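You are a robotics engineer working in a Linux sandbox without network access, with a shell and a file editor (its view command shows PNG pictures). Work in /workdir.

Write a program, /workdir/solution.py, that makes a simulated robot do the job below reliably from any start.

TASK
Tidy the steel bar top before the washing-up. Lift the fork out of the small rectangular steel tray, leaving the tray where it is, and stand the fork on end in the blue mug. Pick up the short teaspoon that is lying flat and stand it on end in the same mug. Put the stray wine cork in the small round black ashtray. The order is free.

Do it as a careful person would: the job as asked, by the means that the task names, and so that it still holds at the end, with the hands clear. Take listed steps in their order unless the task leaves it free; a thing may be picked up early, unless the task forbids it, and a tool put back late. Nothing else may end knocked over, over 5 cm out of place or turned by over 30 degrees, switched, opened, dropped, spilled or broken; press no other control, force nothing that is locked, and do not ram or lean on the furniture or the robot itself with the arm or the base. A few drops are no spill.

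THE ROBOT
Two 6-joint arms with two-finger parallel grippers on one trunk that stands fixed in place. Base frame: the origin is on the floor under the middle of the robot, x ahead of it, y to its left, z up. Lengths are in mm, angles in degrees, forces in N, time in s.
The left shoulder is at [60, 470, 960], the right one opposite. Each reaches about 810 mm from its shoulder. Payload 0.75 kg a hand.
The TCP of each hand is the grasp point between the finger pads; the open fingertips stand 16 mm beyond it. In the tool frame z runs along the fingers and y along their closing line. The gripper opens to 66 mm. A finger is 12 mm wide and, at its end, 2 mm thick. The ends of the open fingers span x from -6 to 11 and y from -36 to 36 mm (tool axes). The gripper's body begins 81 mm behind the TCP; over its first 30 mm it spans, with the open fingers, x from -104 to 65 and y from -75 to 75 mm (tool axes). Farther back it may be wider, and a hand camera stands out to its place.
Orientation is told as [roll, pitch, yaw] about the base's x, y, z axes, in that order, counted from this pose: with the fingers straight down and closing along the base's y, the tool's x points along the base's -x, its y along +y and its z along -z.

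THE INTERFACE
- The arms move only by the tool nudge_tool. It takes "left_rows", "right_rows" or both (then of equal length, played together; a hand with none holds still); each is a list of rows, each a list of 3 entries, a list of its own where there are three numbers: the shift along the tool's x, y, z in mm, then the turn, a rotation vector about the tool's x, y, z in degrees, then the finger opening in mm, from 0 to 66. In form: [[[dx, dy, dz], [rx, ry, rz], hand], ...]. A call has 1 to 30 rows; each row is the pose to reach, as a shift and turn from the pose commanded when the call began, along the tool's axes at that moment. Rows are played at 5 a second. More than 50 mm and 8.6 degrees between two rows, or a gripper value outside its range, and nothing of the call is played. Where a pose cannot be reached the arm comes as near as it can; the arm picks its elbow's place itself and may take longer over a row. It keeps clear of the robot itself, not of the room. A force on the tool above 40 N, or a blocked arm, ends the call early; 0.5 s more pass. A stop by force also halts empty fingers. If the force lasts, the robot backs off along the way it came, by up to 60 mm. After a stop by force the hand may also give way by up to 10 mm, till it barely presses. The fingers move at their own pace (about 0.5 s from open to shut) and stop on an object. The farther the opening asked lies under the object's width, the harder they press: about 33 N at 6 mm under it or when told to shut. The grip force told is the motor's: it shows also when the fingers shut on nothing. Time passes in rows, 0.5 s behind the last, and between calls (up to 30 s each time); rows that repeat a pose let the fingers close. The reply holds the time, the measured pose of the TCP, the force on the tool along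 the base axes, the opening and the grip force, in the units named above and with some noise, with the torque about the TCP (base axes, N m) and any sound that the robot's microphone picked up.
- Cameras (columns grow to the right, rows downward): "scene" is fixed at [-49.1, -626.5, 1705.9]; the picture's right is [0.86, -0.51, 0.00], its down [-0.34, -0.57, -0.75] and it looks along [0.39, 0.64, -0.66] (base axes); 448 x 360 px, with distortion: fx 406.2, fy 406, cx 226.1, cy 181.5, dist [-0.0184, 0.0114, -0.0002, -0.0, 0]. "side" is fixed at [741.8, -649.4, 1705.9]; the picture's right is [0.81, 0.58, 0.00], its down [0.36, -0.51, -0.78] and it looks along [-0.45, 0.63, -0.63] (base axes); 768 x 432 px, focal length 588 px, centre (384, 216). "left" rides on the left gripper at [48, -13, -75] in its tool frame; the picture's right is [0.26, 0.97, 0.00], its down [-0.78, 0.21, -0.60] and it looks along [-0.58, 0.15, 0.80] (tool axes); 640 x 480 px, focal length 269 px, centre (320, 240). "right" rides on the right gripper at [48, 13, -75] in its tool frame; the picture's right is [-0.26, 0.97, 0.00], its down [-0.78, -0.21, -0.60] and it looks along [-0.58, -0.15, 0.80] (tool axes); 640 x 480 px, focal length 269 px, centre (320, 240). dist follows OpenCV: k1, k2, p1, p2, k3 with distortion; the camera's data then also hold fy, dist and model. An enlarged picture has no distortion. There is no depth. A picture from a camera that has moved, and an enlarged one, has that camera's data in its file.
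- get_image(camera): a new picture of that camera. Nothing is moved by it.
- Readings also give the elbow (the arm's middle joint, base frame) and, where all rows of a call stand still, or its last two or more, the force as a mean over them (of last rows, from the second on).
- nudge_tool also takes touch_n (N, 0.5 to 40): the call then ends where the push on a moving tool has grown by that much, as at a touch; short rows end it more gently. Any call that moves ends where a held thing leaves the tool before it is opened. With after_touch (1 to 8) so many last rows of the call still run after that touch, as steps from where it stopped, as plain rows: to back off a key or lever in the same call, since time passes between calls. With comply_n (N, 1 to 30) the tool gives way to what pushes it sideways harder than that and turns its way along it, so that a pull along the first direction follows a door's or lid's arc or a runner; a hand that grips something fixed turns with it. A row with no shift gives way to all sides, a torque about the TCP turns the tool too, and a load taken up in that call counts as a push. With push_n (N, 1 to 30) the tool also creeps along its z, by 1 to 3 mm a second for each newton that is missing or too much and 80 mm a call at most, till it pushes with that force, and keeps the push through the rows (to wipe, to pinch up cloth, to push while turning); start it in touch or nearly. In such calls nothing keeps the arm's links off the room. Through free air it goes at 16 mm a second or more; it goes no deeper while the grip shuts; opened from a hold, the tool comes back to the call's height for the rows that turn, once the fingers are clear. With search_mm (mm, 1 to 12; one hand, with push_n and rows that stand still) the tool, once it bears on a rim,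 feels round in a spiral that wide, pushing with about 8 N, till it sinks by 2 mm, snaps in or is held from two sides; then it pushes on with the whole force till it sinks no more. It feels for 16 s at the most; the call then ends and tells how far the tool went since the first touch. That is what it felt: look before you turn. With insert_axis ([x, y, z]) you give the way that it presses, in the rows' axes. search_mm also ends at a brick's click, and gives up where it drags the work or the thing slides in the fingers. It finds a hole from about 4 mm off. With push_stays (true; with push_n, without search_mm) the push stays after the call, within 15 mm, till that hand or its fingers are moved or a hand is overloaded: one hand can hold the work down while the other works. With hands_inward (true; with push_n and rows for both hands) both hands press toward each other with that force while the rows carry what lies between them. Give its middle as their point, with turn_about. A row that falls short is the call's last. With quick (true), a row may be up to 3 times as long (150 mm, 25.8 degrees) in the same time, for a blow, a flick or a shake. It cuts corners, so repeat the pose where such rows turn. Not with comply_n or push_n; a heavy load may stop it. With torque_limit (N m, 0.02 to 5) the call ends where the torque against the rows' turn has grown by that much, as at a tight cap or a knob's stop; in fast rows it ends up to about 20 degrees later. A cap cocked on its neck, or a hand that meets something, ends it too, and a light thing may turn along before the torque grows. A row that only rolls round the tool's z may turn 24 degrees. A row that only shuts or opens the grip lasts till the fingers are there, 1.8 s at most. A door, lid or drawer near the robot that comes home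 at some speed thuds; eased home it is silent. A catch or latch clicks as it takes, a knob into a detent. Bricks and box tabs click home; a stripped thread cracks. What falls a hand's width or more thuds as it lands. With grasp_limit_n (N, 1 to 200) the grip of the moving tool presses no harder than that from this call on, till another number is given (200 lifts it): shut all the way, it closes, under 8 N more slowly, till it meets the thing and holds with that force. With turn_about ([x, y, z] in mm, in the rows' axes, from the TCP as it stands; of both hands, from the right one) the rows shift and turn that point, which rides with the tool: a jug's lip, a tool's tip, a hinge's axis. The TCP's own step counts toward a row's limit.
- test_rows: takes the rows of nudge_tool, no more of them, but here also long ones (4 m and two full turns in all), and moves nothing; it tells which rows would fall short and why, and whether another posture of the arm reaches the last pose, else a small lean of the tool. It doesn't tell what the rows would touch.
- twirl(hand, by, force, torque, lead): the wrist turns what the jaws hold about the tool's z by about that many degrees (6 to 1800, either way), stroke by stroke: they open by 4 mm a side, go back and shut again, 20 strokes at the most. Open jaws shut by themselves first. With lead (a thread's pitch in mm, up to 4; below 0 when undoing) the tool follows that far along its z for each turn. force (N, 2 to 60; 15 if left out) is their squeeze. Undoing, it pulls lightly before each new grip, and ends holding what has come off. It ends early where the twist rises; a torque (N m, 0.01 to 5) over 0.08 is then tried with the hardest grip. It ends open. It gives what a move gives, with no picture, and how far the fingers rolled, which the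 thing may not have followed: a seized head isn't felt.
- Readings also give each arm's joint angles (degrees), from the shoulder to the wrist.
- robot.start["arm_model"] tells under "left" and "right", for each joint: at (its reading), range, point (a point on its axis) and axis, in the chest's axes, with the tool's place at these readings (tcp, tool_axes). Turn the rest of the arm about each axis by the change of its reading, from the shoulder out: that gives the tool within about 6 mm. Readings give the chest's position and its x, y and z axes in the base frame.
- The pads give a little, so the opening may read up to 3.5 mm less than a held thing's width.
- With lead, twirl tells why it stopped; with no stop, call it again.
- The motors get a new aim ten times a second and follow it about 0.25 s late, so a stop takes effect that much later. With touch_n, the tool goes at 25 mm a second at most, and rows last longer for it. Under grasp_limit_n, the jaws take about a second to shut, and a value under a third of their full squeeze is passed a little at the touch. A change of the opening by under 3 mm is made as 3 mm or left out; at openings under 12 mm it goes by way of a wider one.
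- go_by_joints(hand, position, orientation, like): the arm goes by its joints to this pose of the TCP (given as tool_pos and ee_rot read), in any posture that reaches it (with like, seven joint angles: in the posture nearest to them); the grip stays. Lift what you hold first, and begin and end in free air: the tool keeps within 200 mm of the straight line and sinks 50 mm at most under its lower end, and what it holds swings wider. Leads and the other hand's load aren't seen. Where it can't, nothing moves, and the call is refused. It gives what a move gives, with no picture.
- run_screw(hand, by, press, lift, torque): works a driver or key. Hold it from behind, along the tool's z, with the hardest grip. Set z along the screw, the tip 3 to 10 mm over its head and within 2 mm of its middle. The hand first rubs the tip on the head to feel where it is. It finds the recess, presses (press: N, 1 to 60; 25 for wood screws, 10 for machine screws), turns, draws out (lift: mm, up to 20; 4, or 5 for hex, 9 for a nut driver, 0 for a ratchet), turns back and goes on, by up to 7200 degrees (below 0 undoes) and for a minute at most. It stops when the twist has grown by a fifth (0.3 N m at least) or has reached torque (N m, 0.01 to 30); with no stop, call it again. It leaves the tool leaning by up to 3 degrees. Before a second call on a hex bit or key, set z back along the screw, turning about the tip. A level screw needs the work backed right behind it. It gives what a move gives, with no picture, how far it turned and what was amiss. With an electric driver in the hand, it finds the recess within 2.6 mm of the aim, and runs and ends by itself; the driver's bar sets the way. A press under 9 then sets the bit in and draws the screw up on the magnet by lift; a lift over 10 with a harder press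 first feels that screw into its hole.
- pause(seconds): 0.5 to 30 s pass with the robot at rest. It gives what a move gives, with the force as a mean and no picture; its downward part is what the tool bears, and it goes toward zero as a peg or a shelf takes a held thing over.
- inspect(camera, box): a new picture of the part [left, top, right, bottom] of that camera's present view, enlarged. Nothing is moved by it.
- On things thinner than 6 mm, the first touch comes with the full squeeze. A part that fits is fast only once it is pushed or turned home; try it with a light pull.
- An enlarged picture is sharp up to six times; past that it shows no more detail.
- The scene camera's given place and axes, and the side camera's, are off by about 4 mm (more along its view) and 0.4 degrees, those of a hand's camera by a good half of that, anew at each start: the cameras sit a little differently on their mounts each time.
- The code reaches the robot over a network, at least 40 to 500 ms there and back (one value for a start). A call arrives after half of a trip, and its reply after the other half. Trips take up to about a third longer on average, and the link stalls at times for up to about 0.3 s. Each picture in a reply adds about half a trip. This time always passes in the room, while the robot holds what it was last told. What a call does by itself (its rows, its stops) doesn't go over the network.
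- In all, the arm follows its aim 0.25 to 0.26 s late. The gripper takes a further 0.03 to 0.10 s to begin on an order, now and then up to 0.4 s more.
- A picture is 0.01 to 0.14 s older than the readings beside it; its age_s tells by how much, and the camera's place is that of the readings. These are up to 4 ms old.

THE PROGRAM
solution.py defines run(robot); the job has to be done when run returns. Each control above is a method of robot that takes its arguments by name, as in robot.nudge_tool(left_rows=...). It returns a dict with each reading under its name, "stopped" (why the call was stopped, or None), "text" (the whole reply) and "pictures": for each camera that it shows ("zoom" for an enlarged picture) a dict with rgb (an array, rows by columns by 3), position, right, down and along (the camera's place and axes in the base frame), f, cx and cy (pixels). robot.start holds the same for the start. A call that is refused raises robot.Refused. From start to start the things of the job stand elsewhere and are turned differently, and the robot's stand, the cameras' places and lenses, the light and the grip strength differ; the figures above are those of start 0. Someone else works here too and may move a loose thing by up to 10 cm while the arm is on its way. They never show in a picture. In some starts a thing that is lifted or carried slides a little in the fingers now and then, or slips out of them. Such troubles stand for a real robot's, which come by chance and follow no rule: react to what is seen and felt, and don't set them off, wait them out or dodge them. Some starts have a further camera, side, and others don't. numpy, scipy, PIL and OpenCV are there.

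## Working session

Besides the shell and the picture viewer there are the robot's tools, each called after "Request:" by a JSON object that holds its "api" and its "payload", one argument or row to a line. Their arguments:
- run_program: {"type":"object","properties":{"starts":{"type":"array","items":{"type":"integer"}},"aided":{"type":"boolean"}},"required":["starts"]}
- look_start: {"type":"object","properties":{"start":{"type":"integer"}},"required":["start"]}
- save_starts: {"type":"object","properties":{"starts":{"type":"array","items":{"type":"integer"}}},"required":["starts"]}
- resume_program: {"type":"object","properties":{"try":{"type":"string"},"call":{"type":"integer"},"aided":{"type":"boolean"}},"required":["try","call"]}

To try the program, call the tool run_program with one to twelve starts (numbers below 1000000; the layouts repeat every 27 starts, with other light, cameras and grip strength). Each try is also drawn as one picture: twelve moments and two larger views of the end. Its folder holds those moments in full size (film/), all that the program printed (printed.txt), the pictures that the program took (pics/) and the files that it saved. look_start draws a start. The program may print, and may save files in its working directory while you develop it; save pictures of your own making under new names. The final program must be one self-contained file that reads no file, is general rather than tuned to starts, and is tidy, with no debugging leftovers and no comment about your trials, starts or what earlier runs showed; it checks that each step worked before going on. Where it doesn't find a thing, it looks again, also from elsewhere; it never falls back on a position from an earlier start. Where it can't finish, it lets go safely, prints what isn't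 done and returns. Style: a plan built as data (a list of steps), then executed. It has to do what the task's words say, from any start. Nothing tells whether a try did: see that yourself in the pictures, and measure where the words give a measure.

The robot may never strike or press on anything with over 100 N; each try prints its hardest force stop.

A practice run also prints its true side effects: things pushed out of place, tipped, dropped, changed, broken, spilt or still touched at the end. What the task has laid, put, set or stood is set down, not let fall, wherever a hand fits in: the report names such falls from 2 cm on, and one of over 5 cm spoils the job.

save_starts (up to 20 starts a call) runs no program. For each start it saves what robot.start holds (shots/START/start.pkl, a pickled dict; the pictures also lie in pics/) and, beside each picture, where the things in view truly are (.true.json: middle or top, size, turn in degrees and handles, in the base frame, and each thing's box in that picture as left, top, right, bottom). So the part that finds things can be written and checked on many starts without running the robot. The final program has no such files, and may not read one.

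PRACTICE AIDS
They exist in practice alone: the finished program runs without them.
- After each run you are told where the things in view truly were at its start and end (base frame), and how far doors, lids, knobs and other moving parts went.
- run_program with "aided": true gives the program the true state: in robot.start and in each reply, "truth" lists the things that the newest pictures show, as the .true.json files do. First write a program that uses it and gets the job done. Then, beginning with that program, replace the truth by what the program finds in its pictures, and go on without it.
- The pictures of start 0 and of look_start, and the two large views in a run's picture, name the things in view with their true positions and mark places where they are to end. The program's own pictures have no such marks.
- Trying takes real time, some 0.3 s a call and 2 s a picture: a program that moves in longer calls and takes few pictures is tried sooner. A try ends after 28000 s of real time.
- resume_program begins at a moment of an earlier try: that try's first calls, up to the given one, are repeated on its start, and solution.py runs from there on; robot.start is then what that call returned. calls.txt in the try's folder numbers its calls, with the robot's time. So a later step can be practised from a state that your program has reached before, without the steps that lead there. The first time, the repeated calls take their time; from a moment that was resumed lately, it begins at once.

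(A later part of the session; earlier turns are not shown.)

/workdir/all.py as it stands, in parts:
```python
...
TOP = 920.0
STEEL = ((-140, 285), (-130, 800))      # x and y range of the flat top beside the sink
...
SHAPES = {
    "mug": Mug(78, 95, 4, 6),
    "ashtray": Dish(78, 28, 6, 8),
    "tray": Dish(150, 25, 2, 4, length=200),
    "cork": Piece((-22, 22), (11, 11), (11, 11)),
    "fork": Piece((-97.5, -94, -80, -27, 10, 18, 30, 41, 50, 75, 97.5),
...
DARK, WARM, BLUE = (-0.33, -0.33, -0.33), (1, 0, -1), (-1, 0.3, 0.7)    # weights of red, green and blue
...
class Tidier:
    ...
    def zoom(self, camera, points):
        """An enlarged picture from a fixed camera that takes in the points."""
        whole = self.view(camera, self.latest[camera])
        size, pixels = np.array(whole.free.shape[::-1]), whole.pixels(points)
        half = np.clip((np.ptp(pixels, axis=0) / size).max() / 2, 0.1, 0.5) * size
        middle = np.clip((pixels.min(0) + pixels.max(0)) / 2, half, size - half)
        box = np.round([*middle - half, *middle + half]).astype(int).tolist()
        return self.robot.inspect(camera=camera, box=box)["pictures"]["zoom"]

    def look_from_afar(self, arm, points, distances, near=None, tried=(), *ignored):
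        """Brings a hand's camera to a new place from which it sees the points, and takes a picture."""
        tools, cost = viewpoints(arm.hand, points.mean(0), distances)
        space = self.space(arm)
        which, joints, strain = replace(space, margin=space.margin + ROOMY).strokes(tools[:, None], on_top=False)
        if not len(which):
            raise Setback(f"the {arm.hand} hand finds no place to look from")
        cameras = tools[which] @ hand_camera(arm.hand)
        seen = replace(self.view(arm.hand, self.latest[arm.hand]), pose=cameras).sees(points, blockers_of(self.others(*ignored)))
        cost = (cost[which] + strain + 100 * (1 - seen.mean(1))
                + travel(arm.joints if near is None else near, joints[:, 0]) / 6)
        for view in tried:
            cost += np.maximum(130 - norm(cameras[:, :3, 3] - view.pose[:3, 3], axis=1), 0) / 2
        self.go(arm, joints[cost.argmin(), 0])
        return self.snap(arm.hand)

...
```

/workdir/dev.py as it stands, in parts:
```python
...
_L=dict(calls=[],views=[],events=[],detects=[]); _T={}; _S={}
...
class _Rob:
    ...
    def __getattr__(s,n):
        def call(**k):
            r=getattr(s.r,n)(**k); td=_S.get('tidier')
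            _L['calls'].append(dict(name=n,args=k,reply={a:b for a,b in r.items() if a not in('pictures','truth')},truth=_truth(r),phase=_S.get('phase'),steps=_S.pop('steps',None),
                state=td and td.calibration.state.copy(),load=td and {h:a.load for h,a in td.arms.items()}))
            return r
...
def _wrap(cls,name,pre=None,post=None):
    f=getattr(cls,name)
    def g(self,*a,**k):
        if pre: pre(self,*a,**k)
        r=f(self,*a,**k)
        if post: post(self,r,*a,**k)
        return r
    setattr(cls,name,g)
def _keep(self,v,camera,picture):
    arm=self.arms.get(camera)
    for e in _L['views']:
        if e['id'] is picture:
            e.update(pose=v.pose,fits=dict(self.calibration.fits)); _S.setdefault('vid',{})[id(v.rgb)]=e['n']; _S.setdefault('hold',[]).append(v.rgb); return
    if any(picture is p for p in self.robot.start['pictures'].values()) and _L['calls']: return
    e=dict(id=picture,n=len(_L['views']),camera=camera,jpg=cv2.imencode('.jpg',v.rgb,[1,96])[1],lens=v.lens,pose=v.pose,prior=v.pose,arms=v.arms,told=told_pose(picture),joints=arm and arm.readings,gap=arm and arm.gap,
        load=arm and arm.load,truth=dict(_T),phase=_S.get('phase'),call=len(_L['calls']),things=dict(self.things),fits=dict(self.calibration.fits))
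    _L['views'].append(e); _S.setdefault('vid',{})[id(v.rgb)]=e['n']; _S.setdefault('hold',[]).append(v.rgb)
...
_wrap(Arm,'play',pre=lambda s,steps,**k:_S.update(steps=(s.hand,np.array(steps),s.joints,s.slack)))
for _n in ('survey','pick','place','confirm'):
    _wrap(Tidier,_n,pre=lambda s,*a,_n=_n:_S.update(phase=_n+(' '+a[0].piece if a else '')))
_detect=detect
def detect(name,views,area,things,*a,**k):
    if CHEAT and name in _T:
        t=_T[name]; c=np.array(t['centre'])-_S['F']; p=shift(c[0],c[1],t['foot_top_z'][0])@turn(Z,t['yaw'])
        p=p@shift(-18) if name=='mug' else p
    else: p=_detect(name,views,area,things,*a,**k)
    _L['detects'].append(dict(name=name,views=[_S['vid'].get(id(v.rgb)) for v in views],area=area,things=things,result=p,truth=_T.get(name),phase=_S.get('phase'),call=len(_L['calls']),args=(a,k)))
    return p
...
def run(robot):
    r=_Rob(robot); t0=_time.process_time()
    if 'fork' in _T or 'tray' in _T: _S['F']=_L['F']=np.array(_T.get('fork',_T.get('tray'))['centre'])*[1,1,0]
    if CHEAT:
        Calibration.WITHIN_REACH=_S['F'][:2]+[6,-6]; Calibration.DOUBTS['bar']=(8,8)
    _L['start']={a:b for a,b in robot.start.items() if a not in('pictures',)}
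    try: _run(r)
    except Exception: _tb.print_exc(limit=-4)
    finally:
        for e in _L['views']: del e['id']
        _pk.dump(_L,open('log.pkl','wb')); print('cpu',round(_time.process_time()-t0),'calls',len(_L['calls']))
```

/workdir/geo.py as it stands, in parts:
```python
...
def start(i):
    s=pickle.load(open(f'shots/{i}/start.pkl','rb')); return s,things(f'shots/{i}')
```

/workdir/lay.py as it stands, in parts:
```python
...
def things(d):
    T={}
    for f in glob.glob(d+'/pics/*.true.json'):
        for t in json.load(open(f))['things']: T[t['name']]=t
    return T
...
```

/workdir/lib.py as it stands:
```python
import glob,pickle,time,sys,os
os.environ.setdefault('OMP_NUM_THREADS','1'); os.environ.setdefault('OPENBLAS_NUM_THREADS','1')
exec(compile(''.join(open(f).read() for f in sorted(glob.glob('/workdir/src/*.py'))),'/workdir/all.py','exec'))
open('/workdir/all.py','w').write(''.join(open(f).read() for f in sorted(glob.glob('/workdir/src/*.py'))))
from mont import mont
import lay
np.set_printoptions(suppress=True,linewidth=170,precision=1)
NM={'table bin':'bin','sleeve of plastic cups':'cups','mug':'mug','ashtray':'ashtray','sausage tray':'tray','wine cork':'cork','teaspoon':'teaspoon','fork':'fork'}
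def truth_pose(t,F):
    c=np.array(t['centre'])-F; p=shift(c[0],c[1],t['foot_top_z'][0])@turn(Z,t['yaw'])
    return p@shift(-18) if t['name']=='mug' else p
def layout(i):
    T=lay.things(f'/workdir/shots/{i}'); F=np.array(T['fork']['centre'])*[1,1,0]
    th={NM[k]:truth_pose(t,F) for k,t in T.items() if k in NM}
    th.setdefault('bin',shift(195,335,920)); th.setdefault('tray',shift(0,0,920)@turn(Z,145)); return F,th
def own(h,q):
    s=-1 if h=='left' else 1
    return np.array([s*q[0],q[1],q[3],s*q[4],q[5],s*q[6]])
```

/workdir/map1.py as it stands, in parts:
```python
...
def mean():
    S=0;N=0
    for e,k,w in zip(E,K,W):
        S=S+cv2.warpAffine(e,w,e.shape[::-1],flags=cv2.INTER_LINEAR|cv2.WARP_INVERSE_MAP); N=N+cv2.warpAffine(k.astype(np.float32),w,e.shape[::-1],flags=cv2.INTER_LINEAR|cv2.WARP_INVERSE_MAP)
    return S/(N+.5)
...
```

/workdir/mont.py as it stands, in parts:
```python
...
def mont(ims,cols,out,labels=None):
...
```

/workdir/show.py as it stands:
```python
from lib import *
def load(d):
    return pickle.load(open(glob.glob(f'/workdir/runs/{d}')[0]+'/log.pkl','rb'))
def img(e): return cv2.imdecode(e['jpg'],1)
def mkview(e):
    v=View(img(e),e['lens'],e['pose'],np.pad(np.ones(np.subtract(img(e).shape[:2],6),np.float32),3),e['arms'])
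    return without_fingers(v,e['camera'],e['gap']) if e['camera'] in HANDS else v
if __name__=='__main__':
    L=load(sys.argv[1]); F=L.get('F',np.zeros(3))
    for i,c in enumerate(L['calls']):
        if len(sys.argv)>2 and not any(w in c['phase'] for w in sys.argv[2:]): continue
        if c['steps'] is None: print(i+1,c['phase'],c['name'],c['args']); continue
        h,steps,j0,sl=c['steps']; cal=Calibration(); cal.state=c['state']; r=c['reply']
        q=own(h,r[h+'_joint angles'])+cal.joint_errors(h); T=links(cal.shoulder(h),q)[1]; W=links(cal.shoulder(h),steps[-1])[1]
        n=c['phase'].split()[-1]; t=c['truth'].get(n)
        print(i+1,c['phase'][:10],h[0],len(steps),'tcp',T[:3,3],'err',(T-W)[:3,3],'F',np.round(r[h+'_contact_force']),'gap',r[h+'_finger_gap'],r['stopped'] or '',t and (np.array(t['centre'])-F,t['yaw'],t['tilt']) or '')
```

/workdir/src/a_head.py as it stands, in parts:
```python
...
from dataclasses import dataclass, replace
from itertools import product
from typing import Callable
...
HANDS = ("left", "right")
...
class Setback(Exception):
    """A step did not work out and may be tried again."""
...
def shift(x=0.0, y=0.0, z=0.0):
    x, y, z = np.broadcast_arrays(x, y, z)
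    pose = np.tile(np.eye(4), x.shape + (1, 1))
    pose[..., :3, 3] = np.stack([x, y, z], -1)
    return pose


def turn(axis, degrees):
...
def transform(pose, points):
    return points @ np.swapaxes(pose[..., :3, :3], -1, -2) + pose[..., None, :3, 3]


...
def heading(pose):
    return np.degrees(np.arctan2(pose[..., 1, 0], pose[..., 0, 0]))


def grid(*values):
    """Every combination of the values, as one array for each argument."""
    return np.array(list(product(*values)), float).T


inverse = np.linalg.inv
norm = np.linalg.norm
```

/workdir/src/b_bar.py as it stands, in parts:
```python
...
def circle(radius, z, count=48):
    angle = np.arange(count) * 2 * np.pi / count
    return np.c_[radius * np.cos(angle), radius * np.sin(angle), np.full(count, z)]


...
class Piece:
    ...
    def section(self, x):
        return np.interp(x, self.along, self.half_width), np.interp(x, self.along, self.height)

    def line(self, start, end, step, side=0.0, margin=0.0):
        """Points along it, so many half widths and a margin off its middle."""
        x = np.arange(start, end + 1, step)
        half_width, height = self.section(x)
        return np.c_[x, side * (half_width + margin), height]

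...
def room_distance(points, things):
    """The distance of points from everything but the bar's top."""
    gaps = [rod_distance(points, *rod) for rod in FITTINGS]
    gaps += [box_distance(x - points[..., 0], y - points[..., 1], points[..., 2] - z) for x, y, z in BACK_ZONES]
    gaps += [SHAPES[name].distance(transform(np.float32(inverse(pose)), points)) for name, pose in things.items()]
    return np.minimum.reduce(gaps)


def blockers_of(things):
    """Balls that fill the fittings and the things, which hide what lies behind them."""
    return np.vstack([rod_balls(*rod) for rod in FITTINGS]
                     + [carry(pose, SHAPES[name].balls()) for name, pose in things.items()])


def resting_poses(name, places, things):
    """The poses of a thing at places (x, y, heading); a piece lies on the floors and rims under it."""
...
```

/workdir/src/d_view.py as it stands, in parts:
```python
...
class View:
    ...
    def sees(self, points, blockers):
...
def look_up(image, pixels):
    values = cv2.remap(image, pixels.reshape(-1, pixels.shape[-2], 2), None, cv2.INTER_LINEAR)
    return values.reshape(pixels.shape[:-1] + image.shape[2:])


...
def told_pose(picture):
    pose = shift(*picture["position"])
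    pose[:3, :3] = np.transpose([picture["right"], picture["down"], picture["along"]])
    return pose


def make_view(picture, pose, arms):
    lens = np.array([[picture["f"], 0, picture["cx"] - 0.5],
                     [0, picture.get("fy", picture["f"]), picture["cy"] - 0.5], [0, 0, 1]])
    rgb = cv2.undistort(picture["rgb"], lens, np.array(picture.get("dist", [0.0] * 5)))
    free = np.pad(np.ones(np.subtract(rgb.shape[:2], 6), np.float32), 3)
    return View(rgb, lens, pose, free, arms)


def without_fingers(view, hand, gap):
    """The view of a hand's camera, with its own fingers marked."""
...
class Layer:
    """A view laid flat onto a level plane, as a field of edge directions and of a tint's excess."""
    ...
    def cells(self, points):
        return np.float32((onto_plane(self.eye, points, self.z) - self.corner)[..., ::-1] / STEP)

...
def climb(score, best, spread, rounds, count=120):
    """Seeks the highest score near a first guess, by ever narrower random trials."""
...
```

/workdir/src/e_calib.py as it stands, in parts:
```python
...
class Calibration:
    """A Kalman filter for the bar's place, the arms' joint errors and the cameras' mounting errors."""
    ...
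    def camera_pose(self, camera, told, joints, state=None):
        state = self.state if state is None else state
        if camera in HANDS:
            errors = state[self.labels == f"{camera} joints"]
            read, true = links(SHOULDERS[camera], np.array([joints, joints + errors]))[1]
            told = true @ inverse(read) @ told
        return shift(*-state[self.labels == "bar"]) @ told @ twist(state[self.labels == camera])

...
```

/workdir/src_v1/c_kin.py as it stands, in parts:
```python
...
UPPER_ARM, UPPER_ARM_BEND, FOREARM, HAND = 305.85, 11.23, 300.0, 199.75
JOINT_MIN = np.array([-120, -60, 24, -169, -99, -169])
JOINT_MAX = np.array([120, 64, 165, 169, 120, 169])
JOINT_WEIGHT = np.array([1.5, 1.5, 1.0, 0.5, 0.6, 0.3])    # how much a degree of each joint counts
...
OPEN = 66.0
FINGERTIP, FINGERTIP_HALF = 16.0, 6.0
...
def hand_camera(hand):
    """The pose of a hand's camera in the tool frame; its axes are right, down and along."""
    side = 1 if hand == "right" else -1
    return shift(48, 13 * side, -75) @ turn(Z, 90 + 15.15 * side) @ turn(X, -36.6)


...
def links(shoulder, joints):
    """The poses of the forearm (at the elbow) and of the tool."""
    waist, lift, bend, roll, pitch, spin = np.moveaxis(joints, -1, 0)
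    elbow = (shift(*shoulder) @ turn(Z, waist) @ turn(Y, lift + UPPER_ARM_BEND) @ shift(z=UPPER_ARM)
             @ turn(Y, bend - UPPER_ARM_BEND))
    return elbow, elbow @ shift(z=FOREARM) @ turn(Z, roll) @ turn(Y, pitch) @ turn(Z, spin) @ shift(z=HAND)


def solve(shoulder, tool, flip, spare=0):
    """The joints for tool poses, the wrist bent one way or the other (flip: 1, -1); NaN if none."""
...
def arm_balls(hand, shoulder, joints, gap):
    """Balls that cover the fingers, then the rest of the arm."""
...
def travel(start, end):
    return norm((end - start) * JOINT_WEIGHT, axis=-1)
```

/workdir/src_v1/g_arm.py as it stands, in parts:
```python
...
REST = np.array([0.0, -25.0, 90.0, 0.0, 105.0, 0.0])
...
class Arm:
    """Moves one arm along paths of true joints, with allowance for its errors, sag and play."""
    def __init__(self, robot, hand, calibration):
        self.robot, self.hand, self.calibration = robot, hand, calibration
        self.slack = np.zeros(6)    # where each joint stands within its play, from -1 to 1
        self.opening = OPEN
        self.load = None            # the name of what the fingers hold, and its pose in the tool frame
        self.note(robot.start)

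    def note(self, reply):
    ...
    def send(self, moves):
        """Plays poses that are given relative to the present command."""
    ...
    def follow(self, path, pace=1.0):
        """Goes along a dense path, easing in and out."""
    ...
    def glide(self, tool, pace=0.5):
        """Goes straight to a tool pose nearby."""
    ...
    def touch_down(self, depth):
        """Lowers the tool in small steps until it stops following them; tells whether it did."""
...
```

```bash
cd /workdir && cat > t16.py <<'EOF'
from show import *
name=sys.argv[2]; acc=[]
for d in sorted(glob.glob('runs/'+sys.argv[1])):
    L=load(d[5:]); F=L['F']-[2,1.3,0]
    for e in L['views']:
        if e['call']==0 or name not in e['truth'] or not(e['phase']=='survey' or e['phase']=='pick '+name) or e['load']: continue
        v=mkview(e); P=truth_pose(e['truth'][name],F); h=int(SHAPES[name].along[-1])+25
        th={k:truth_pose(t,F) for k,t in e['truth'].items() if k in SHAPES and k!=name}
        area=P[:2,3,None]+[-140,140]; ls=[Layer(v,area,928,blockers_of(th),t,12) for t in (DARK,WARM)]
        x,y=np.meshgrid(np.arange(-h,h,1.0),np.arange(-35,35,1.0)); z=SHAPES[name].section(x)[1]
        pts=transform(P,np.stack([x,y,z],-1).reshape(-1,3)).reshape(x.shape+(3,))
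        c=ls[0].cells(pts); seen=look_up(ls[0].seen,c)
        if seen.mean()<0.5: continue
        f=look_up(ls[0].field,c); w=look_up(ls[1].field,c)[...,2]
        ed=(f[...,0]+1j*f[...,1])*np.exp(-2j*np.radians(heading(P)))
        acc.append(np.dstack([f[...,2],w,ed.real,ed.imag,abs(ed)-.25*seen,seen]))
A=np.array(acc); print(len(A)); M=A.sum(0); M=M/M[...,-1:]; S=np.sqrt((A**2).sum(0)/A[...,-1:].sum(0)-M**2)
def col(m): return cv2.resize(cv2.applyColorMap(np.uint8(np.clip(128+m*200,0,255)),cv2.COLORMAP_TWILIGHT_SHIFTED),None,fx=3,fy=3)
ims=[]
for k in range(5):
    for m in (M[...,k],S[...,k]):
        im=col(m); 
        for side in (-1,1):
            p=SHAPES[name].line(SHAPES[name].along[0],SHAPES[name].along[-1],4,side)
            for q in p: cv2.circle(im,(int((q[0]+h)*3),int((q[1]+35)*3)),1,(0,255,0),-1)
        ims.append(im)
mont(ims,2,'v/a.png',[f'{n} {s}' for n in ('dark','warm','even','odd','energy') for s in ('mean','sd')])
print(M[35,::8,0]*10,M[35,::8,1]*10)
EOF
python t16.py '00[68]*' teaspoon; cp v/a.png v/b.png; python t16.py '00[68]*' fork; python -c "
import cv2,numpy as np
a=cv2.imread('v/a.png');b=cv2.imread('v/b.png'); cv2.imwrite('v/a.png',cv2.resize(np.hstack([b,a]),None,fx=.65,fy=.65,interpolation=cv2.INTER_AREA))"
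```

```text
71
[-0.3 -0.3 -1.1 -0.4  4.8  5.   3.4  3.8  4.3  3.6  2.9  2.4  1.9  0.9 -0.9  2.   1.9 -1.1 -2.1 -1.6  2.2 -0.8 -2.2 -1.5] [-0.4 -0.1 -0.5  0.1  3.3  3.7  3.1  3.4  3.6  3.4  3.   2.1  1.1  0.   0.1  2.6  1.6 -2.5 -1.  -0.7  3.2 -1.3 -1.4 -0.3]
45
[ 1.5  1.8 -5.  -0.6  2.1  2.9  3.4  4.1  4.6  4.6  4.4  3.8  3.1  2.5  2.4  2.5  3.   3.6  3.7  6.5  6.6  6.5 -2.7 -2.2 -0.  -0.9 -2.9 -3.7  0.8  5.7 -2.4] [-3.9 -3.4 -0.2 -0.7  1.   1.  -0.4 -0.1 -0.4 -0.2  0.4  1.6  1.5  1.2  0.4 -0.7 -0.8  1.9  4.   5.   4.7  4.  -2.  -1.2 -0.8  0.3  0.5  0.1 -2.9 -4.   1.6]/workdir/t16.py:17: RuntimeWarning: invalid value encountered in sqrt
  A=np.array(acc); print(len(A)); M=A.sum(0); M=M/M[...,-1:]; S=np.sqrt((A**2).sum(0)/A[...,-1:].sum(0)-M**2)
/workdir/t16.py:17: RuntimeWarning: invalid value encountered in sqrt
  A=np.array(acc); print(len(A)); M=A.sum(0); M=M/M[...,-1:]; S=np.sqrt((A**2).sum(0)/A[...,-1:].sum(0)-M**2)
/workdir/t16.py:18: RuntimeWarning: invalid value encountered in cast
  def col(m): return cv2.resize(cv2.applyColorMap(np.uint8(np.clip(128+m*200,0,255)),cv2.COLORMAP_TWILIGHT_SHIFTED),None,fx=3,fy=3)
```

View /workdir/v/a.png

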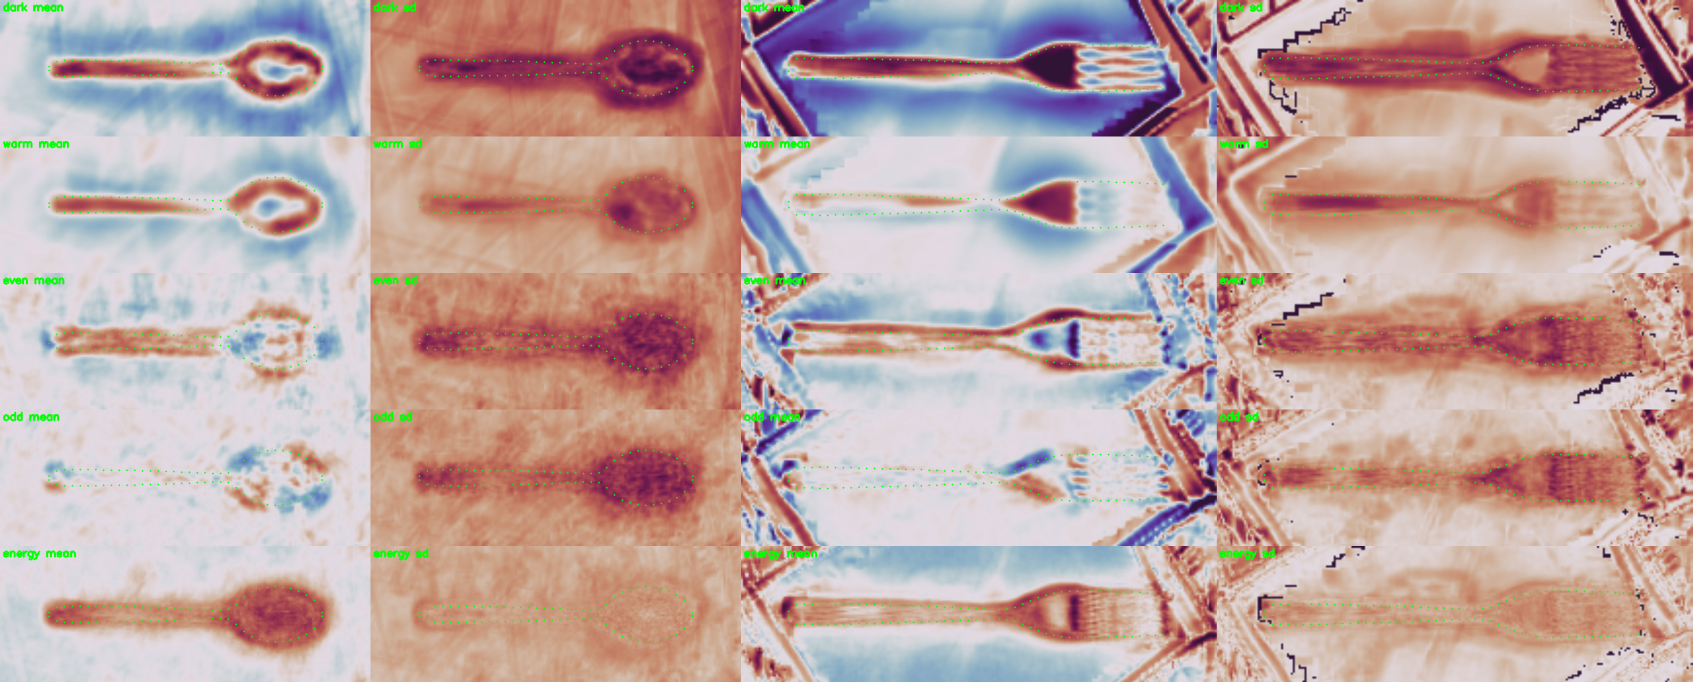

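```bash
cd /workdir && python - <<'EOF'
s=open('src/c_kin.py').read()
s=s.replace("JOINT_MIN = np.array([-120, -60, 24, -169, -99, -169])","JOINT_MIN = np.array([-120, -60, 34, -169, -99, -169])")
open('src/c_kin.py','w').write(s)
s=open('src/a_head.py').read()
s=s.replace("from itertools import product","from itertools import groupby, product")
open('src/a_head.py','w').write(s)
s=open('src/g_arm.py').read()
s=s.replace("""        self.load = None            # the name of what the fingers hold, and its pose in the tool frame
""","""        self.load = None            # the name of what the fingers hold, and its pose in the tool frame
        self.least_bend = 44.0      # with a straighter elbow, friction reads as a force on the tool
""")
s=s.replace("""            self.slack = np.zeros(6)
            raise Setback""","""            self.slack = np.zeros(6)
            if "force" in reply["stopped"] and self.joints[2] < self.least_bend + 3:
                self.least_bend += 4
            raise Setback""")
open('src/g_arm.py','w').write(s)
EOF
cat > src/f_plan.py <<'EOF'


# ---------------------------------------------------------------------------- planning

DOWN = turn(Y, 180)        # the tool with its fingers straight down
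TIGHT, ROOMY = 4.0, 20.0   # clearance that is needed, and that is wanted
HOVER = 55.0
GRIP_PLACES = {"teaspoon": (-36, -44, -30), "fork": (-42, -30, -54)}
NOWHERE = np.zeros((1, 4))


@dataclass
class Options:
    """Poses to choose from, with what speaks against each."""
    poses: np.ndarray
    cost: np.ndarray

    def __getitem__(self, which):
        return Options(self.poses[which], self.cost[which])


@dataclass
class Space:
    """What one arm has to keep clear of, with the finger opening and the load that it has."""
    hand: str
    shoulder: np.ndarray
    least_bend: float
    things: dict
    gap: float
    other_arm: np.ndarray
    load: np.ndarray = None
    margin: float = 0.0

    def clearance(self, joints, on_top=False):
        """The least distance from anything; on_top lets the fingers touch the bar's top."""
        fingers, body = arm_balls(self.hand, self.shoulder, joints, self.gap)
        parts = [body, fingers]
        if self.load is not None:
            parts.append(carry(links(self.shoulder, joints)[1], self.load))
        balls = np.concatenate(parts, -2).astype(np.float32)
        gaps = room_distance(balls[..., :3], self.things) - balls[..., 3]
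        raised = body if on_top else balls
        outer = np.concatenate([body, balls[..., body.shape[-2]::6, :]], -2)
        apart = (cdist(outer[..., :3].reshape(-1, 3), self.other_arm[:, :3]) - self.other_arm[:, 3]).min(1)
        return np.minimum.reduce([gaps.min(-1), (raised[..., 2] - raised[..., 3]).min(-1) - TOP,
                                  (apart.reshape(outer.shape[:-1]) - outer[..., 3]).min(-1) - ROOMY]) - self.margin

    def strain(self, joints):
        """The cost of a nearly straight elbow."""
        bend = joints[..., 2] - self.least_bend
        return np.maximum(14 - bend, 0) ** 2 / 12 + np.maximum(-bend, 0) ** 2

    def strokes(self, tools, on_top=True):
        """Which series of tool poses the arm can follow, in either wrist posture: index, joints, cost."""
        joints = np.concatenate([solve(self.shoulder, tools, flip) for flip in (1, -1)])
        step = np.nan_to_num(abs(np.diff(joints, axis=1)), nan=999).max((1, 2), initial=0)
        usable = np.flatnonzero((step < 25) & ~np.isnan(joints).any((1, 2)))
        joints = joints[usable]
        clearance = self.clearance(joints, on_top).min(1)
        cost = (np.maximum(ROOMY - clearance, 0) ** 2 / 8 + self.strain(joints).max(1)
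                + np.maximum(18 - abs(joints[..., 4]).min(1), 0) ** 2 / 8)
        clear = clearance > TIGHT
        return usable[clear] % len(tools), joints[clear], cost[clear]

    def takings(self, tools):
        """The ways to come down along the fingers to these tool poses."""
        return self.strokes(tools[:, None] @ shift(z=np.array([-HOVER, -HOVER / 2, 0])))

    def placings(self, goals, rise, grip):
        """The ways to lower a piece, held by this grip, to its goals and then to draw the fingers back."""
        tools = goals.poses[:, None] @ grip
        which, joints, cost = self.strokes(shift(z=np.array([rise, rise / 2, 4, 4])) @ tools
                                           @ shift(z=np.array([0, 0, 0, -35])))
        return which, joints, cost + goals.cost[which]

    def route(self, start, goal):
        """A curve of joints that keeps clear of everything, and any load low over the bar's top."""
        def curves(bends, count):
            t = np.linspace(0, 1, count)[:, None]
            bent = 6.75 * t * (1 - t) * np.hstack([1 - t, t]) @ bends.reshape(-1, 2, 6)
            return np.clip(start + t * (goal - start) + bent,
                           np.minimum(JOINT_MIN, start), np.maximum(JOINT_MAX, start))

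        def score(bends):
            joints = curves(bends, 18)
            lack = np.maximum(1.5 * ROOMY - self.clearance(joints[:, 1:-1]), 0)
            cost = (travel(joints[:, 1:], joints[:, :-1]).sum(1) / 5 + (lack ** 3).mean(1) / 100
                    + self.strain(joints).mean(1))
            if self.load is not None:
                middle = transform(links(self.shoulder, joints)[1], self.load[:, :3]).mean(-2)
                astray = np.maximum(np.min(STEEL, 1) + 40 - middle[..., :2], 0).sum(-1)
                cost += (astray / 2 + (middle[..., 2] - TOP) / 5).mean(1)
            return -cost

        straight = curves(np.zeros(12), 80)[0]
        clearance = self.clearance(straight)
        ends = min(clearance[0], clearance[-1])
        if (self.load is None or travel(start, goal) < 15) and clearance.min() > min(ROOMY, ends - 1):
            return straight
        for reach in (8, 16, 30):
            spread = np.diag(np.tile(reach / np.sqrt(JOINT_WEIGHT), 2) ** 2)
            joints = curves(climb(score, np.zeros(12), spread, 12, 60)[1], 80)[0]
            if self.clearance(joints).min() > min(2 * TIGHT, ends - 2):
                return joints
        raise Setback(f"the {self.hand} arm has no free way")


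def viewpoints(hand, target, distances):
    """Tool poses that show a point in the free part of the hand's picture."""
    around, slant, spin, distance = grid(range(0, 360, 30), (6, 18, 30, 42, 52), range(0, 360, 30), distances)
    gaze = hand_camera(hand) @ turn(X, 24)
    sight = turn(Z, around) @ turn(Y, slant) @ turn(Z, spin) @ DOWN @ shift(z=-distance)
    return Options(shift(*target) @ sight @ inverse(gaze), (slant / 8) ** 2 + (distance - distances[0]) / 12)


def grasps(name):
    """Ways to pinch a lying piece: tool poses in its frame, with the fingertips on the top."""
    if name == "cork":
        x, tilt, lean, spin = grid([0], range(-45, 46, 15), range(-20, 21, 10), (0, 180))
        cost = (tilt / 12) ** 2 + (lean / 3) ** 2
    else:
        x, tilt, lean, spin = grid(GRIP_PLACES[name], range(-48, 49, 8), (-8, 0, 8), (0, 180))
        cost = (tilt / 12) ** 2 + (lean / 1.2) ** 2 + abs(x - GRIP_PLACES[name][0]) / 2
    half_width, height = SHAPES[name].section(x)
    tool = shift(x, 0, height) @ turn(X, lean) @ turn(Y, -tilt) @ turn(Z, spin) @ DOWN
    lowest = FINGERTIP_HALF * abs(tool[:, 2, 0]) + (half_width + 4) * abs(tool[:, 2, 1])
    depth = (height - lowest) / -tool[:, 2, 2]
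    return Options(tool @ shift(z=depth - FINGERTIP), cost)


def standing_in(name, vessel):
    """Poses of a utensil standing head down, in the frame of its vessel."""
    piece = SHAPES[name]
    spin, lean = grid(range(0, 360, 10), (-10, 0, 8, 16, 22))
    foot = shift(-piece.along[-1], 0, -piece.height[-1])
    middle = piece.section(piece.along[-1] - 90)[1] - piece.height[-1]
    back = 45 * np.tan(np.radians(lean)) - middle / 2
    poses = turn(Z, spin) @ shift(-back, 0, SHAPES[vessel].floor) @ turn(Y, lean) @ turn(Z, 180) @ turn(Y, 90) @ foot
    return Options(poses, ((lean - 10) / 5) ** 2)


def lying_in(name, vessel):
    """Poses of a round piece lying in the middle of its vessel, in that one's frame."""
    spin, roll = grid(range(0, 360, 15), range(-20, 21, 10))
    radius = SHAPES[name].height[0]
    poses = shift(z=SHAPES[vessel].floor + radius) @ turn(Z, spin) @ turn(X, roll) @ shift(z=-radius)
    return Options(poses, (roll / 5) ** 2)


def free_places(name, things):
    """Poses in which a piece can lie on the bar's top, well away from its edges and from everything."""
    x, y, spin = grid(range(-70, 140, 50), range(-20, 420, 50), range(0, 360, 30))
    poses = shift(x, y, TOP) @ turn(Z, spin)
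    balls = carry(poses, SHAPES[name].balls())
    clear = (room_distance(balls[..., :3], things) - balls[..., 3]).min(1) > ROOMY
    return poses[clear & (balls[..., :2] > np.min(STEEL, 1) + ROOMY).all((1, 2))]
EOF
cat > src/i_job.py <<'EOF'


# ---------------------------------------------------------------------------- looking

HALVES = (((-150, 280), (-130, 280)), ((-150, 250), (180, 600)))
SURVEY = {"right": (((-130, 130), (-90, 90)), ((-100, 260), (70, 250))),
          "left": (((-140, 60), (340, 580)), ((-140, 80), (130, 370)))}


def lattice(area):
    return grid(*(np.linspace(*span, 5) for span in area), [TOP]).T


def around(pose, reach):
    return np.clip(pose[:2, 3, None] + [-reach, reach], *np.transpose(STEEL)[..., None])


class Workplace:
    """The robot at the bar, with what it knows of where the things are."""

    def __init__(self, robot):
        self.robot = robot
        self.calibration = Calibration()
        self.arms = {hand: Arm(robot, hand, self.calibration) for hand in HANDS}
        self.whole = robot.start["pictures"]
        self.fixed = [camera for camera in self.whole if camera not in HANDS]
        self.things = {}        # the poses of the things that stand or lie free
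        self.stowed = set()     # the pieces that are in their vessels
        self.vain = []          # the places from which a hand has looked in vain

    def other(self, arm):
        return next(other for other in self.arms.values() if other is not arm)

    def others(self, *names):
        return {name: pose for name, pose in self.things.items() if name not in names}

    def balls(self, name):
        return carry(self.things[name], SHAPES[name].balls())

    def space(self, arm):
        load = arm.load and carry(arm.load[1], SHAPES[arm.load[0]].balls())
        return Space(arm.hand, arm.shoulder, arm.least_bend, self.things, arm.gap, self.other(arm).balls(),
                     load, 0 if self.calibration.fits[arm.hand] else 25)

    def go(self, arm, joints):
        if travel(arm.joints, joints) > 2:
            arm.follow(self.space(arm).route(arm.joints, joints), 0.8 if arm.load else 1)

    def view(self, camera, picture):
        arm = self.arms.get(camera)
        pose = self.calibration.camera_pose(camera, told_pose(picture), arm and arm.readings)
        view = make_view(picture, pose, np.vstack([other.balls() for other in self.arms.values() if other is not arm]))
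        return without_fingers(view, camera, arm.gap) if arm else view

    def learn(self, camera, picture):
        arm = self.arms.get(camera)
        blockers = blockers_of(self.things) if self.calibration.fits["bar"] else NOWHERE
        return self.calibration.learn(self.view(camera, picture), camera, told_pose(picture),
                                      arm and arm.readings, blockers)

    def snap(self, arm):
        return self.learn(arm.hand, self.robot.get_image(camera=arm.hand)["pictures"][arm.hand])

    def zoom(self, camera, points):
        """An enlarged picture from a fixed camera that takes in the points."""
        whole = self.view(camera, self.whole[camera])
        size, pixels = np.array(whole.free.shape[::-1]), whole.pixels(points)
        half = np.clip((np.ptp(pixels, axis=0) / size).max() / 2, 0.1, 0.5) * size
        middle = np.clip((pixels.min(0) + pixels.max(0)) / 2, half, size - half)
        box = np.round([*middle - half, *middle + half]).astype(int).tolist()
        return self.robot.inspect(camera=camera, box=box)["pictures"]["zoom"]

    def glance(self, arm, name):
        """Pictures of a thing and its surroundings, from a hand's camera and from the fixed ones."""
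        points = np.vstack([lattice(self.things[name][:2, 3, None] + [-130, 130]), self.balls(name)[:, :3] + [0, 0, 100]])
        return [self.snap(arm)] + [self.view(camera, self.zoom(camera, points)) for camera in self.fixed]

    def face(self, arm, points, distances, ignored=(), near=None):
        """Brings a hand's camera to a place from which it sees the points."""
        tools = viewpoints(arm.hand, points.mean(0), distances)
        space = self.space(arm)
        which, joints, cost = replace(space, margin=space.margin + ROOMY).strokes(tools.poses[:, None], on_top=False)
        if not len(which):
            raise Setback(f"the {arm.hand} hand finds no place to look from")
        cameras = tools.poses[which] @ hand_camera(arm.hand)
        views = replace(self.view(arm.hand, self.whole[arm.hand]), pose=cameras)
        seen = views.sees(points, blockers_of(self.others(*ignored))).mean(1)
        cost += tools.cost[which] + 100 * (1 - seen) + travel(arm.joints if near is None else near, joints[:, 0]) / 6
        for eye in self.vain:
            cost += np.maximum(130 - norm(cameras[:, :3, 3] - eye, axis=1), 0) / 3
        self.go(arm, joints[cost.argmin(), 0])

    def overview(self):
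        return [self.learn(camera, self.zoom(camera, lattice(area))) for camera in self.fixed for area in HALVES]

    def find_bar(self):
        for camera in self.fixed:
            self.learn(camera, self.whole[camera])
        self.spot(["mug"], self.overview())

    def survey(self):
        """Looks over the whole top with every camera, and finds all the things anew."""
        views = []
        for hand, areas in SURVEY.items():
            arm = self.arms[hand]
            self.go(self.other(arm), REST)
            for area in areas:
                self.face(arm, lattice(area), (310, 380), set(self.things) - {"mug"})
                views.append(self.snap(arm))
        self.go(arm, REST)
        held = {arm.load[0] for arm in self.arms.values() if arm.load}
        self.things = {}
        self.spot([name for name in SHAPES if name not in self.stowed | held], views + self.overview())
        return views

    def spot(self, names, views):
        for name in names:
            pose = detect(name, views, STEEL, self.others(name))
            if pose is not None:
                self.things[name] = pose

    def follow_up(self, name, views, reach):
        """Finds a thing again near its last place."""
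        pose = detect(name, views, around(self.things[name], reach), self.others(name))
        if pose is None:
            raise Setback(f"the {name} is not where it was")
        self.things[name] = pose


# ---------------------------------------------------------------------------- handling

DETOUR = 45.0       # the cost of laying a piece down on its way, to take a better grip
LAYING_RISE = 45.0


@dataclass(frozen=True)
class Errand:
    piece: str
    vessel: str
    resting: Callable    # gives the poses that the piece may be left in
    rise: float          # from how high above them it is lowered
    width: tuple         # the least and the most that the opening reads when it is held
    opening: float       # of the fingers, to take it
    parting: float       # and to let it go


class Courier:
    """Takes one piece to its vessel; each public method is a step that checks its own result."""

    def __init__(self, place, errand):
        self.place, self.errand = place, errand
        self.arm = self.grip = self.goal = None
        self.detour = False

    def space(self, arm, gap):
        return Space(arm.hand, arm.shoulder, arm.least_bend, self.place.others(self.errand.piece), gap, NOWHERE)

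    def goals(self, detour):
        """Where the piece may be put, and from how high it is lowered there."""
        errand, place = self.errand, self.place
        if not detour:
            resting = errand.resting(errand.piece, errand.vessel)
            return replace(resting, poses=place.things[errand.vessel] @ resting.poses), errand.rise
        poses = free_places(errand.piece, place.others(errand.piece))
        onward = np.full(len(poses), 300.0)
        grips = grasps(errand.piece)
        grips = grips[np.argsort(grips.cost)[:30 * (errand.vessel in place.things)]]
        for arm, (grip, awkward) in product(place.arms.values(), zip(grips.poses, grips.cost)):
            placing = self.space(arm, errand.parting).placings(*self.goals(False), grip)[2].min(initial=np.inf)
            if placing < np.inf:
                which, _, taking = self.space(arm, errand.opening).takings(poses @ grip)
                np.minimum.at(onward, which, awkward + taking + placing)
        return Options(poses, DETOUR + onward), LAYING_RISE

    def choose(self):
        """Picks the arm and the grip that suit both the taking and the placing; gives the joints above the piece."""
        errand, grips, best = self.errand, grasps(self.errand.piece), (np.inf,)
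        for detour in (False, True):
            if best[0] < DETOUR + 25:
                break
            goals, rise = self.goals(detour)
            for arm in self.place.arms.values():
                which, joints, cost = self.space(arm, errand.opening).takings(self.place.things[errand.piece] @ grips.poses)
                cost += grips.cost[which] + 5 * (arm is not self.arm)
                for k in np.argsort(cost):
                    if cost[k] + goals.cost.min(initial=np.inf) < best[0]:
                        _, ends, placing = self.space(arm, errand.parting).placings(goals, rise, grips.poses[which[k]])
                        total = cost[k] + (placing + travel(joints[k, 0], ends[:, 0]) / 10).min(initial=np.inf)
                        if total < best[0]:
                            best = total, arm, grips.poses[which[k]], detour, joints[k, 0]
        if best[0] == np.inf:
            raise Setback(f"no hand gets a grip on the {errand.piece}")
        _, self.arm, self.grip, self.detour, above = best
        print(errand.piece, self.arm.hand, round(best[0]), "detour" * self.detour)
        self.place.go(self.place.other(self.arm), REST)
        return above

    def holding(self):
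        return bool(self.arm and self.arm.load)

    def feel(self):
        if not self.errand.width[0] < self.arm.gap < self.errand.width[1]:
            raise Setback(f"the fingers do not hold the {self.errand.piece}")

    def locate(self):
        wanted = {self.errand.vessel} if self.holding() else {self.errand.vessel, self.errand.piece}
        if wanted - set(self.place.things):
            views = self.place.survey()
            if wanted - set(self.place.things):
                self.place.vain += [view.pose[:3, 3] for view in views]
                raise Setback("no sight of the " + " and the ".join(wanted - set(self.place.things)))

    def approach(self):
        place, name = self.place, self.errand.piece
        above = self.choose()
        place.face(self.arm, place.balls(name)[:, :3], (210, 270), [name], above)
        place.follow_up(name, place.glance(self.arm, name), 110)
        above = self.choose()
        place.go(self.arm, above)
        place.follow_up(name, place.glance(self.arm, name), 110)

    def take(self):
        arm, errand = self.arm, self.errand
        tool = self.place.things[errand.piece] @ self.grip
        arm.opening = errand.opening
        arm.glide(tool @ shift(z=-25))
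        arm.glide(shift(z=7) @ tool)
        arm.touch_down(21)
        arm.grip(0)
        self.feel()
        del self.place.things[errand.piece]
        arm.load = errand.piece, inverse(self.grip)
        arm.glide(arm.tool @ shift(z=-HOVER))
        self.feel()
        self.place.snap(arm)

    def hover(self):
        """Goes above the best goal for the grip that the hand has."""
        arm = self.arm
        for self.detour in (self.detour, True):
            goals, rise = self.goals(self.detour)
            which, joints, cost = self.space(arm, self.errand.parting).placings(goals, rise, inverse(arm.load[1]))
            if len(which):
                k = (cost + travel(arm.joints, joints[:, 0]) / 10).argmin()
                self.goal = goals.poses[which[k]]
                self.place.go(arm, joints[k, 0])
                return self.feel()
        raise Setback(f"the {self.errand.piece} cannot be put anywhere")

    def carry(self):
        self.hover()
        if not self.detour:
            self.place.follow_up(self.errand.vessel, self.place.glance(self.arm, self.errand.vessel), 110)
            self.hover()

    def lower(self):
        arm = self.arm
        tool = self.goal @ inverse(arm.load[1])
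        arm.glide(shift(z=(arm.tool - tool)[2, 3] / 2) @ tool, 0.4)
        arm.glide(shift(z=7) @ tool, 0.4)
        arm.touch_down(9)
        self.feel()
        if not self.detour:
            self.place.glance(self.arm, self.errand.vessel)

    def release(self):
        arm = self.arm
        arm.grip(self.errand.parting)
        arm.load = None
        arm.glide(arm.tool @ shift(z=-35))
        arm.opening = OPEN
        arm.glide(shift(z=30) @ arm.tool)
        if self.detour:
            self.place.things[self.errand.piece] = self.goal
            raise Setback(f"the {self.errand.piece} was laid down to take a better grip")

    def confirm(self):
        place, errand = self.place, self.errand
        place.face(self.arm, place.balls(errand.vessel)[:, :3], (230, 290), [errand.vessel])
        place.follow_up(errand.vessel, place.glance(self.arm, errand.vessel), 110)
        place.stowed.add(errand.piece)

    def recover(self):
        """After a setback: notes whether the piece is still held, and gets the hand clear of the top."""
        arm = self.arm
        if arm is None:
            return
        if not (arm.load and self.errand.width[0] < arm.gap < self.errand.width[1]):
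            arm.load = None
            arm.grip(max(arm.gap, self.errand.opening))
        for _ in range(4):
            if self.place.space(arm).clearance(arm.joints) < ROOMY:
                arm.send([shift(*-up * arm.tool[2, :3] * -1) for up in (7, 15, 23, 30, 30)])
        if not arm.load:
            arm.grip(OPEN)


# ---------------------------------------------------------------------------- the plan

TRIES = 7
ERRANDS = (Errand("cork", "ashtray", lying_in, 45, (15, 26), 42, 31),
           Errand("teaspoon", "mug", standing_in, 108, (0.6, 14), 30, 22),
           Errand("fork", "mug", standing_in, 112, (0.6, 14), 30, 22))


def run(robot):
    place = Workplace(robot)
    place.find_bar()
    for errand in ERRANDS:
        courier = Courier(place, errand)
        for attempt in range(TRIES):
            try:
                courier.locate()
                if not courier.holding():
                    courier.approach()
                    courier.take()
                courier.carry()
                courier.lower()
                courier.release()
                courier.confirm()
                break
            except Setback as setback:
                print(errand.piece, str(setback)[:150])
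                courier.recover()
    for arm in place.arms.values():
        place.go(arm, REST)
EOF
python - <<'EOF'
s=open('/workdir/dev.py').read()
s=s.replace("Tidier","Workplace").replace("self.robot.start['pictures']","self.whole")
s=s.replace("""for _n in ('survey','pick','place','confirm'):
    _wrap(Workplace,_n,pre=lambda s,*a,_n=_n:_S.update(phase=_n+(' '+a[0].piece if a else '')))
""","""for _n in ('survey','find_bar'):
    _wrap(Workplace,_n,pre=lambda s,*a,_n=_n:_S.update(phase=_n))
for _n in ('approach','take','carry','lower','release','confirm','recover'):
    _wrap(Courier,_n,pre=lambda s,*a,_n=_n:_S.update(phase=_n+' '+s.errand.piece))
""")
s=s.replace("p=shift(c[0],c[1],t['foot_top_z'][0])@turn(Z,t['yaw'])\n        p=p@shift(-18) if name=='mug' else p","p=resting_poses(name,np.array([[c[0],c[1],t['yaw']]]),things)[0]\n        p=p@shift(-18) if name=='mug' else p")
s=s.replace("_S['F']=_L['F']=np.array(_T.get('fork',_T.get('tray'))['centre'])*[1,1,0]","_L['F']=np.array(_T.get('fork',_T.get('tray'))['centre'])*[1,1,0]; _S['F']=_L['F']-[2,1.3,0]")
open('/workdir/dev.py','w').write(s)
EOF
./build.sh cheat
cat > p3.py <<'EOF'
from lib import *
from multiprocessing import Pool
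import io,contextlib
cv2.setNumThreads(1)
class R:
    def __init__(s,i): s.start=pickle.load(open(f'shots/{i}/start.pkl','rb'))
def one(i):
    F,th=layout(i); W=Workplace(R(i)); W.calibration.state[:2]=F[:2]; W.things={k:v for k,v in th.items() if k in SHAPES}; W.go=lambda *a:None
    line=f'{i:2d}'
    for e in ERRANDS:
        c=Courier(W,e); t0=time.time(); f=io.StringIO()
        try:
            with contextlib.redirect_stdout(f): j=c.choose()
            G=c.grip; line+=f' | {f.getvalue().strip():26s} t{np.degrees(np.arcsin(G[0,2])):3.0f} l{np.degrees(np.arcsin(G[1,2])):3.0f} {"head-seen" if G[0,0]<0 else "         "} {time.time()-t0:.1f}s'
        except Setback as s: line+=f' | {s}'
        del W.things[e.piece]
    return line
if __name__=='__main__':
    for l in Pool(2).map(one,range(27)): print(l)
EOF
python p3.py
```

```text
 0 | cork left 29               t -0 l  0           1.8s | teaspoon left 71 detour    t-24 l  0           2.9s | fork right 23              t -8 l  0 head-seen 0.5s
 1 | cork left 35               t-15 l  0           0.5s | teaspoon left 26           t 24 l  0           0.3s | fork right 126 detour      t-40 l  0           0.8s
 2 | cork left 39               t  0 l 10 head-seen 0.6s | teaspoon right 14          t 16 l  0           0.5s | fork right 11              t  8 l  0           0.3s
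 3 | cork left 27               t -0 l  0           1.1s | teaspoon right 57          t-16 l  0           2.3s | fork right 20              t -8 l  0 head-seen 0.5s
 4 | cork left 65               t-30 l -9           0.6s | teaspoon left 22           t 16 l  0           0.2s | fork right 11              t  8 l  0           0.3s
 5 | cork left 47               t-15 l-10           0.3s | teaspoon right 60          t-16 l  0           1.5s | fork right 22              t  0 l  0 head-seen 0.5s
 6 | cork left 28               t-15 l  0           0.3s | teaspoon right 56          t-16 l  0           0.9s | fork right 13              t -8 l  0 head-seen 0.3s
 7 | cork left 51               t 15 l 10           0.5s | teaspoon left 14           t 16 l  0           0.3s | fork right 54              t -8 l  0           0.5s
 8 | cork left 24               t  0 l  0 head-seen 0.7s | teaspoon left 32           t -8 l  0           0.7s | fork right 82              t -8 l  0           0.8s
 9 | cork left 36               t-15 l  0           0.7s | teaspoon right 23          t -0 l  0           0.4s | fork right 24              t -8 l  0 head-seen 0.4s
10 | cork left 25               t  0 l  0 head-seen 1.0s | teaspoon left 65 detour    t-32 l  0           3.5s | fork right 24              t -8 l  0 head-seen 0.6s
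11 | cork left 40               t 15 l  0           0.3s | teaspoon right 35          t -8 l  0           0.5s | fork right 13              t -8 l  0 head-seen 0.3s
12 | cork left 33               t-15 l  0 head-seen 1.2s | teaspoon right 52          t-16 l  0           1.0s | fork right 11              t  0 l  0 head-seen 0.2s
13 | cork left 28               t  0 l  0 head-seen 0.8s | teaspoon right 30          t -8 l  0           1.9s | fork right 11              t  8 l  0           0.3s
14 | cork left 29               t 15 l  0 head-seen 0.3s | teaspoon right 76 detour   t-32 l  0           2.2s | fork right 19              t  0 l  0 head-seen 0.4s
15 | cork left 29               t 15 l  0 head-seen 0.3s | teaspoon right 14          t 16 l  0           0.7s | fork right 11              t  8 l  0           0.3s
16 | cork left 41               t -0 l-10           0.6s | teaspoon right 45          t -0 l  0           0.7s | fork right 30              t  8 l  0 head-seen 0.4s
17 | cork left 27               t  0 l  0 head-seen 0.3s | teaspoon left 68 detour    t 24 l  0 head-seen 2.3s | fork right 12              t -8 l  0 head-seen 0.3s
18 | cork left 27               t 15 l  0 head-seen 0.4s | teaspoon right 17          t -0 l  0           0.8s | fork right 14              t -8 l  0 head-seen 0.3s
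19 | cork left 25               t -0 l  0           0.8s | teaspoon left 16           t 16 l  0           0.4s | fork right 54              t -8 l  0           0.5s
20 | cork left 29               t 15 l  0 head-seen 0.9s | teaspoon right 31          t -8 l  0           0.9s | fork right 29              t -0 l  0           0.4s
21 | cork left 34               t-15 l  0 head-seen 0.5s | teaspoon left 13           t 16 l  0           0.7s | fork right 11              t  0 l  0 head-seen 0.2s
22 | cork left 49               t 15 l-10           0.4s | teaspoon right 34          t -8 l  0           0.8s | fork right 13              t -8 l  0 head-seen 0.3s
23 | cork left 43               t 15 l-10           0.2s | teaspoon left 76 detour    t-32 l  0           3.2s | fork right 24              t -8 l  0 head-seen 0.5s
24 | cork left 31               t 15 l  0 head-seen 0.9s | teaspoon left 66 detour    t-32 l  0           3.0s | fork right 54              t -8 l  0           0.5s
25 | cork left 31               t-15 l  0 head-seen 0.2s | teaspoon right 48          t-16 l  0           1.5s | fork right 12              t  0 l  0 head-seen 0.2s
26 | cork left 32               t -0 l  0           0.9s | teaspoon left 61 detour    t-16 l  0           4.0s | fork right 36              t -8 l  0           0.3s
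```

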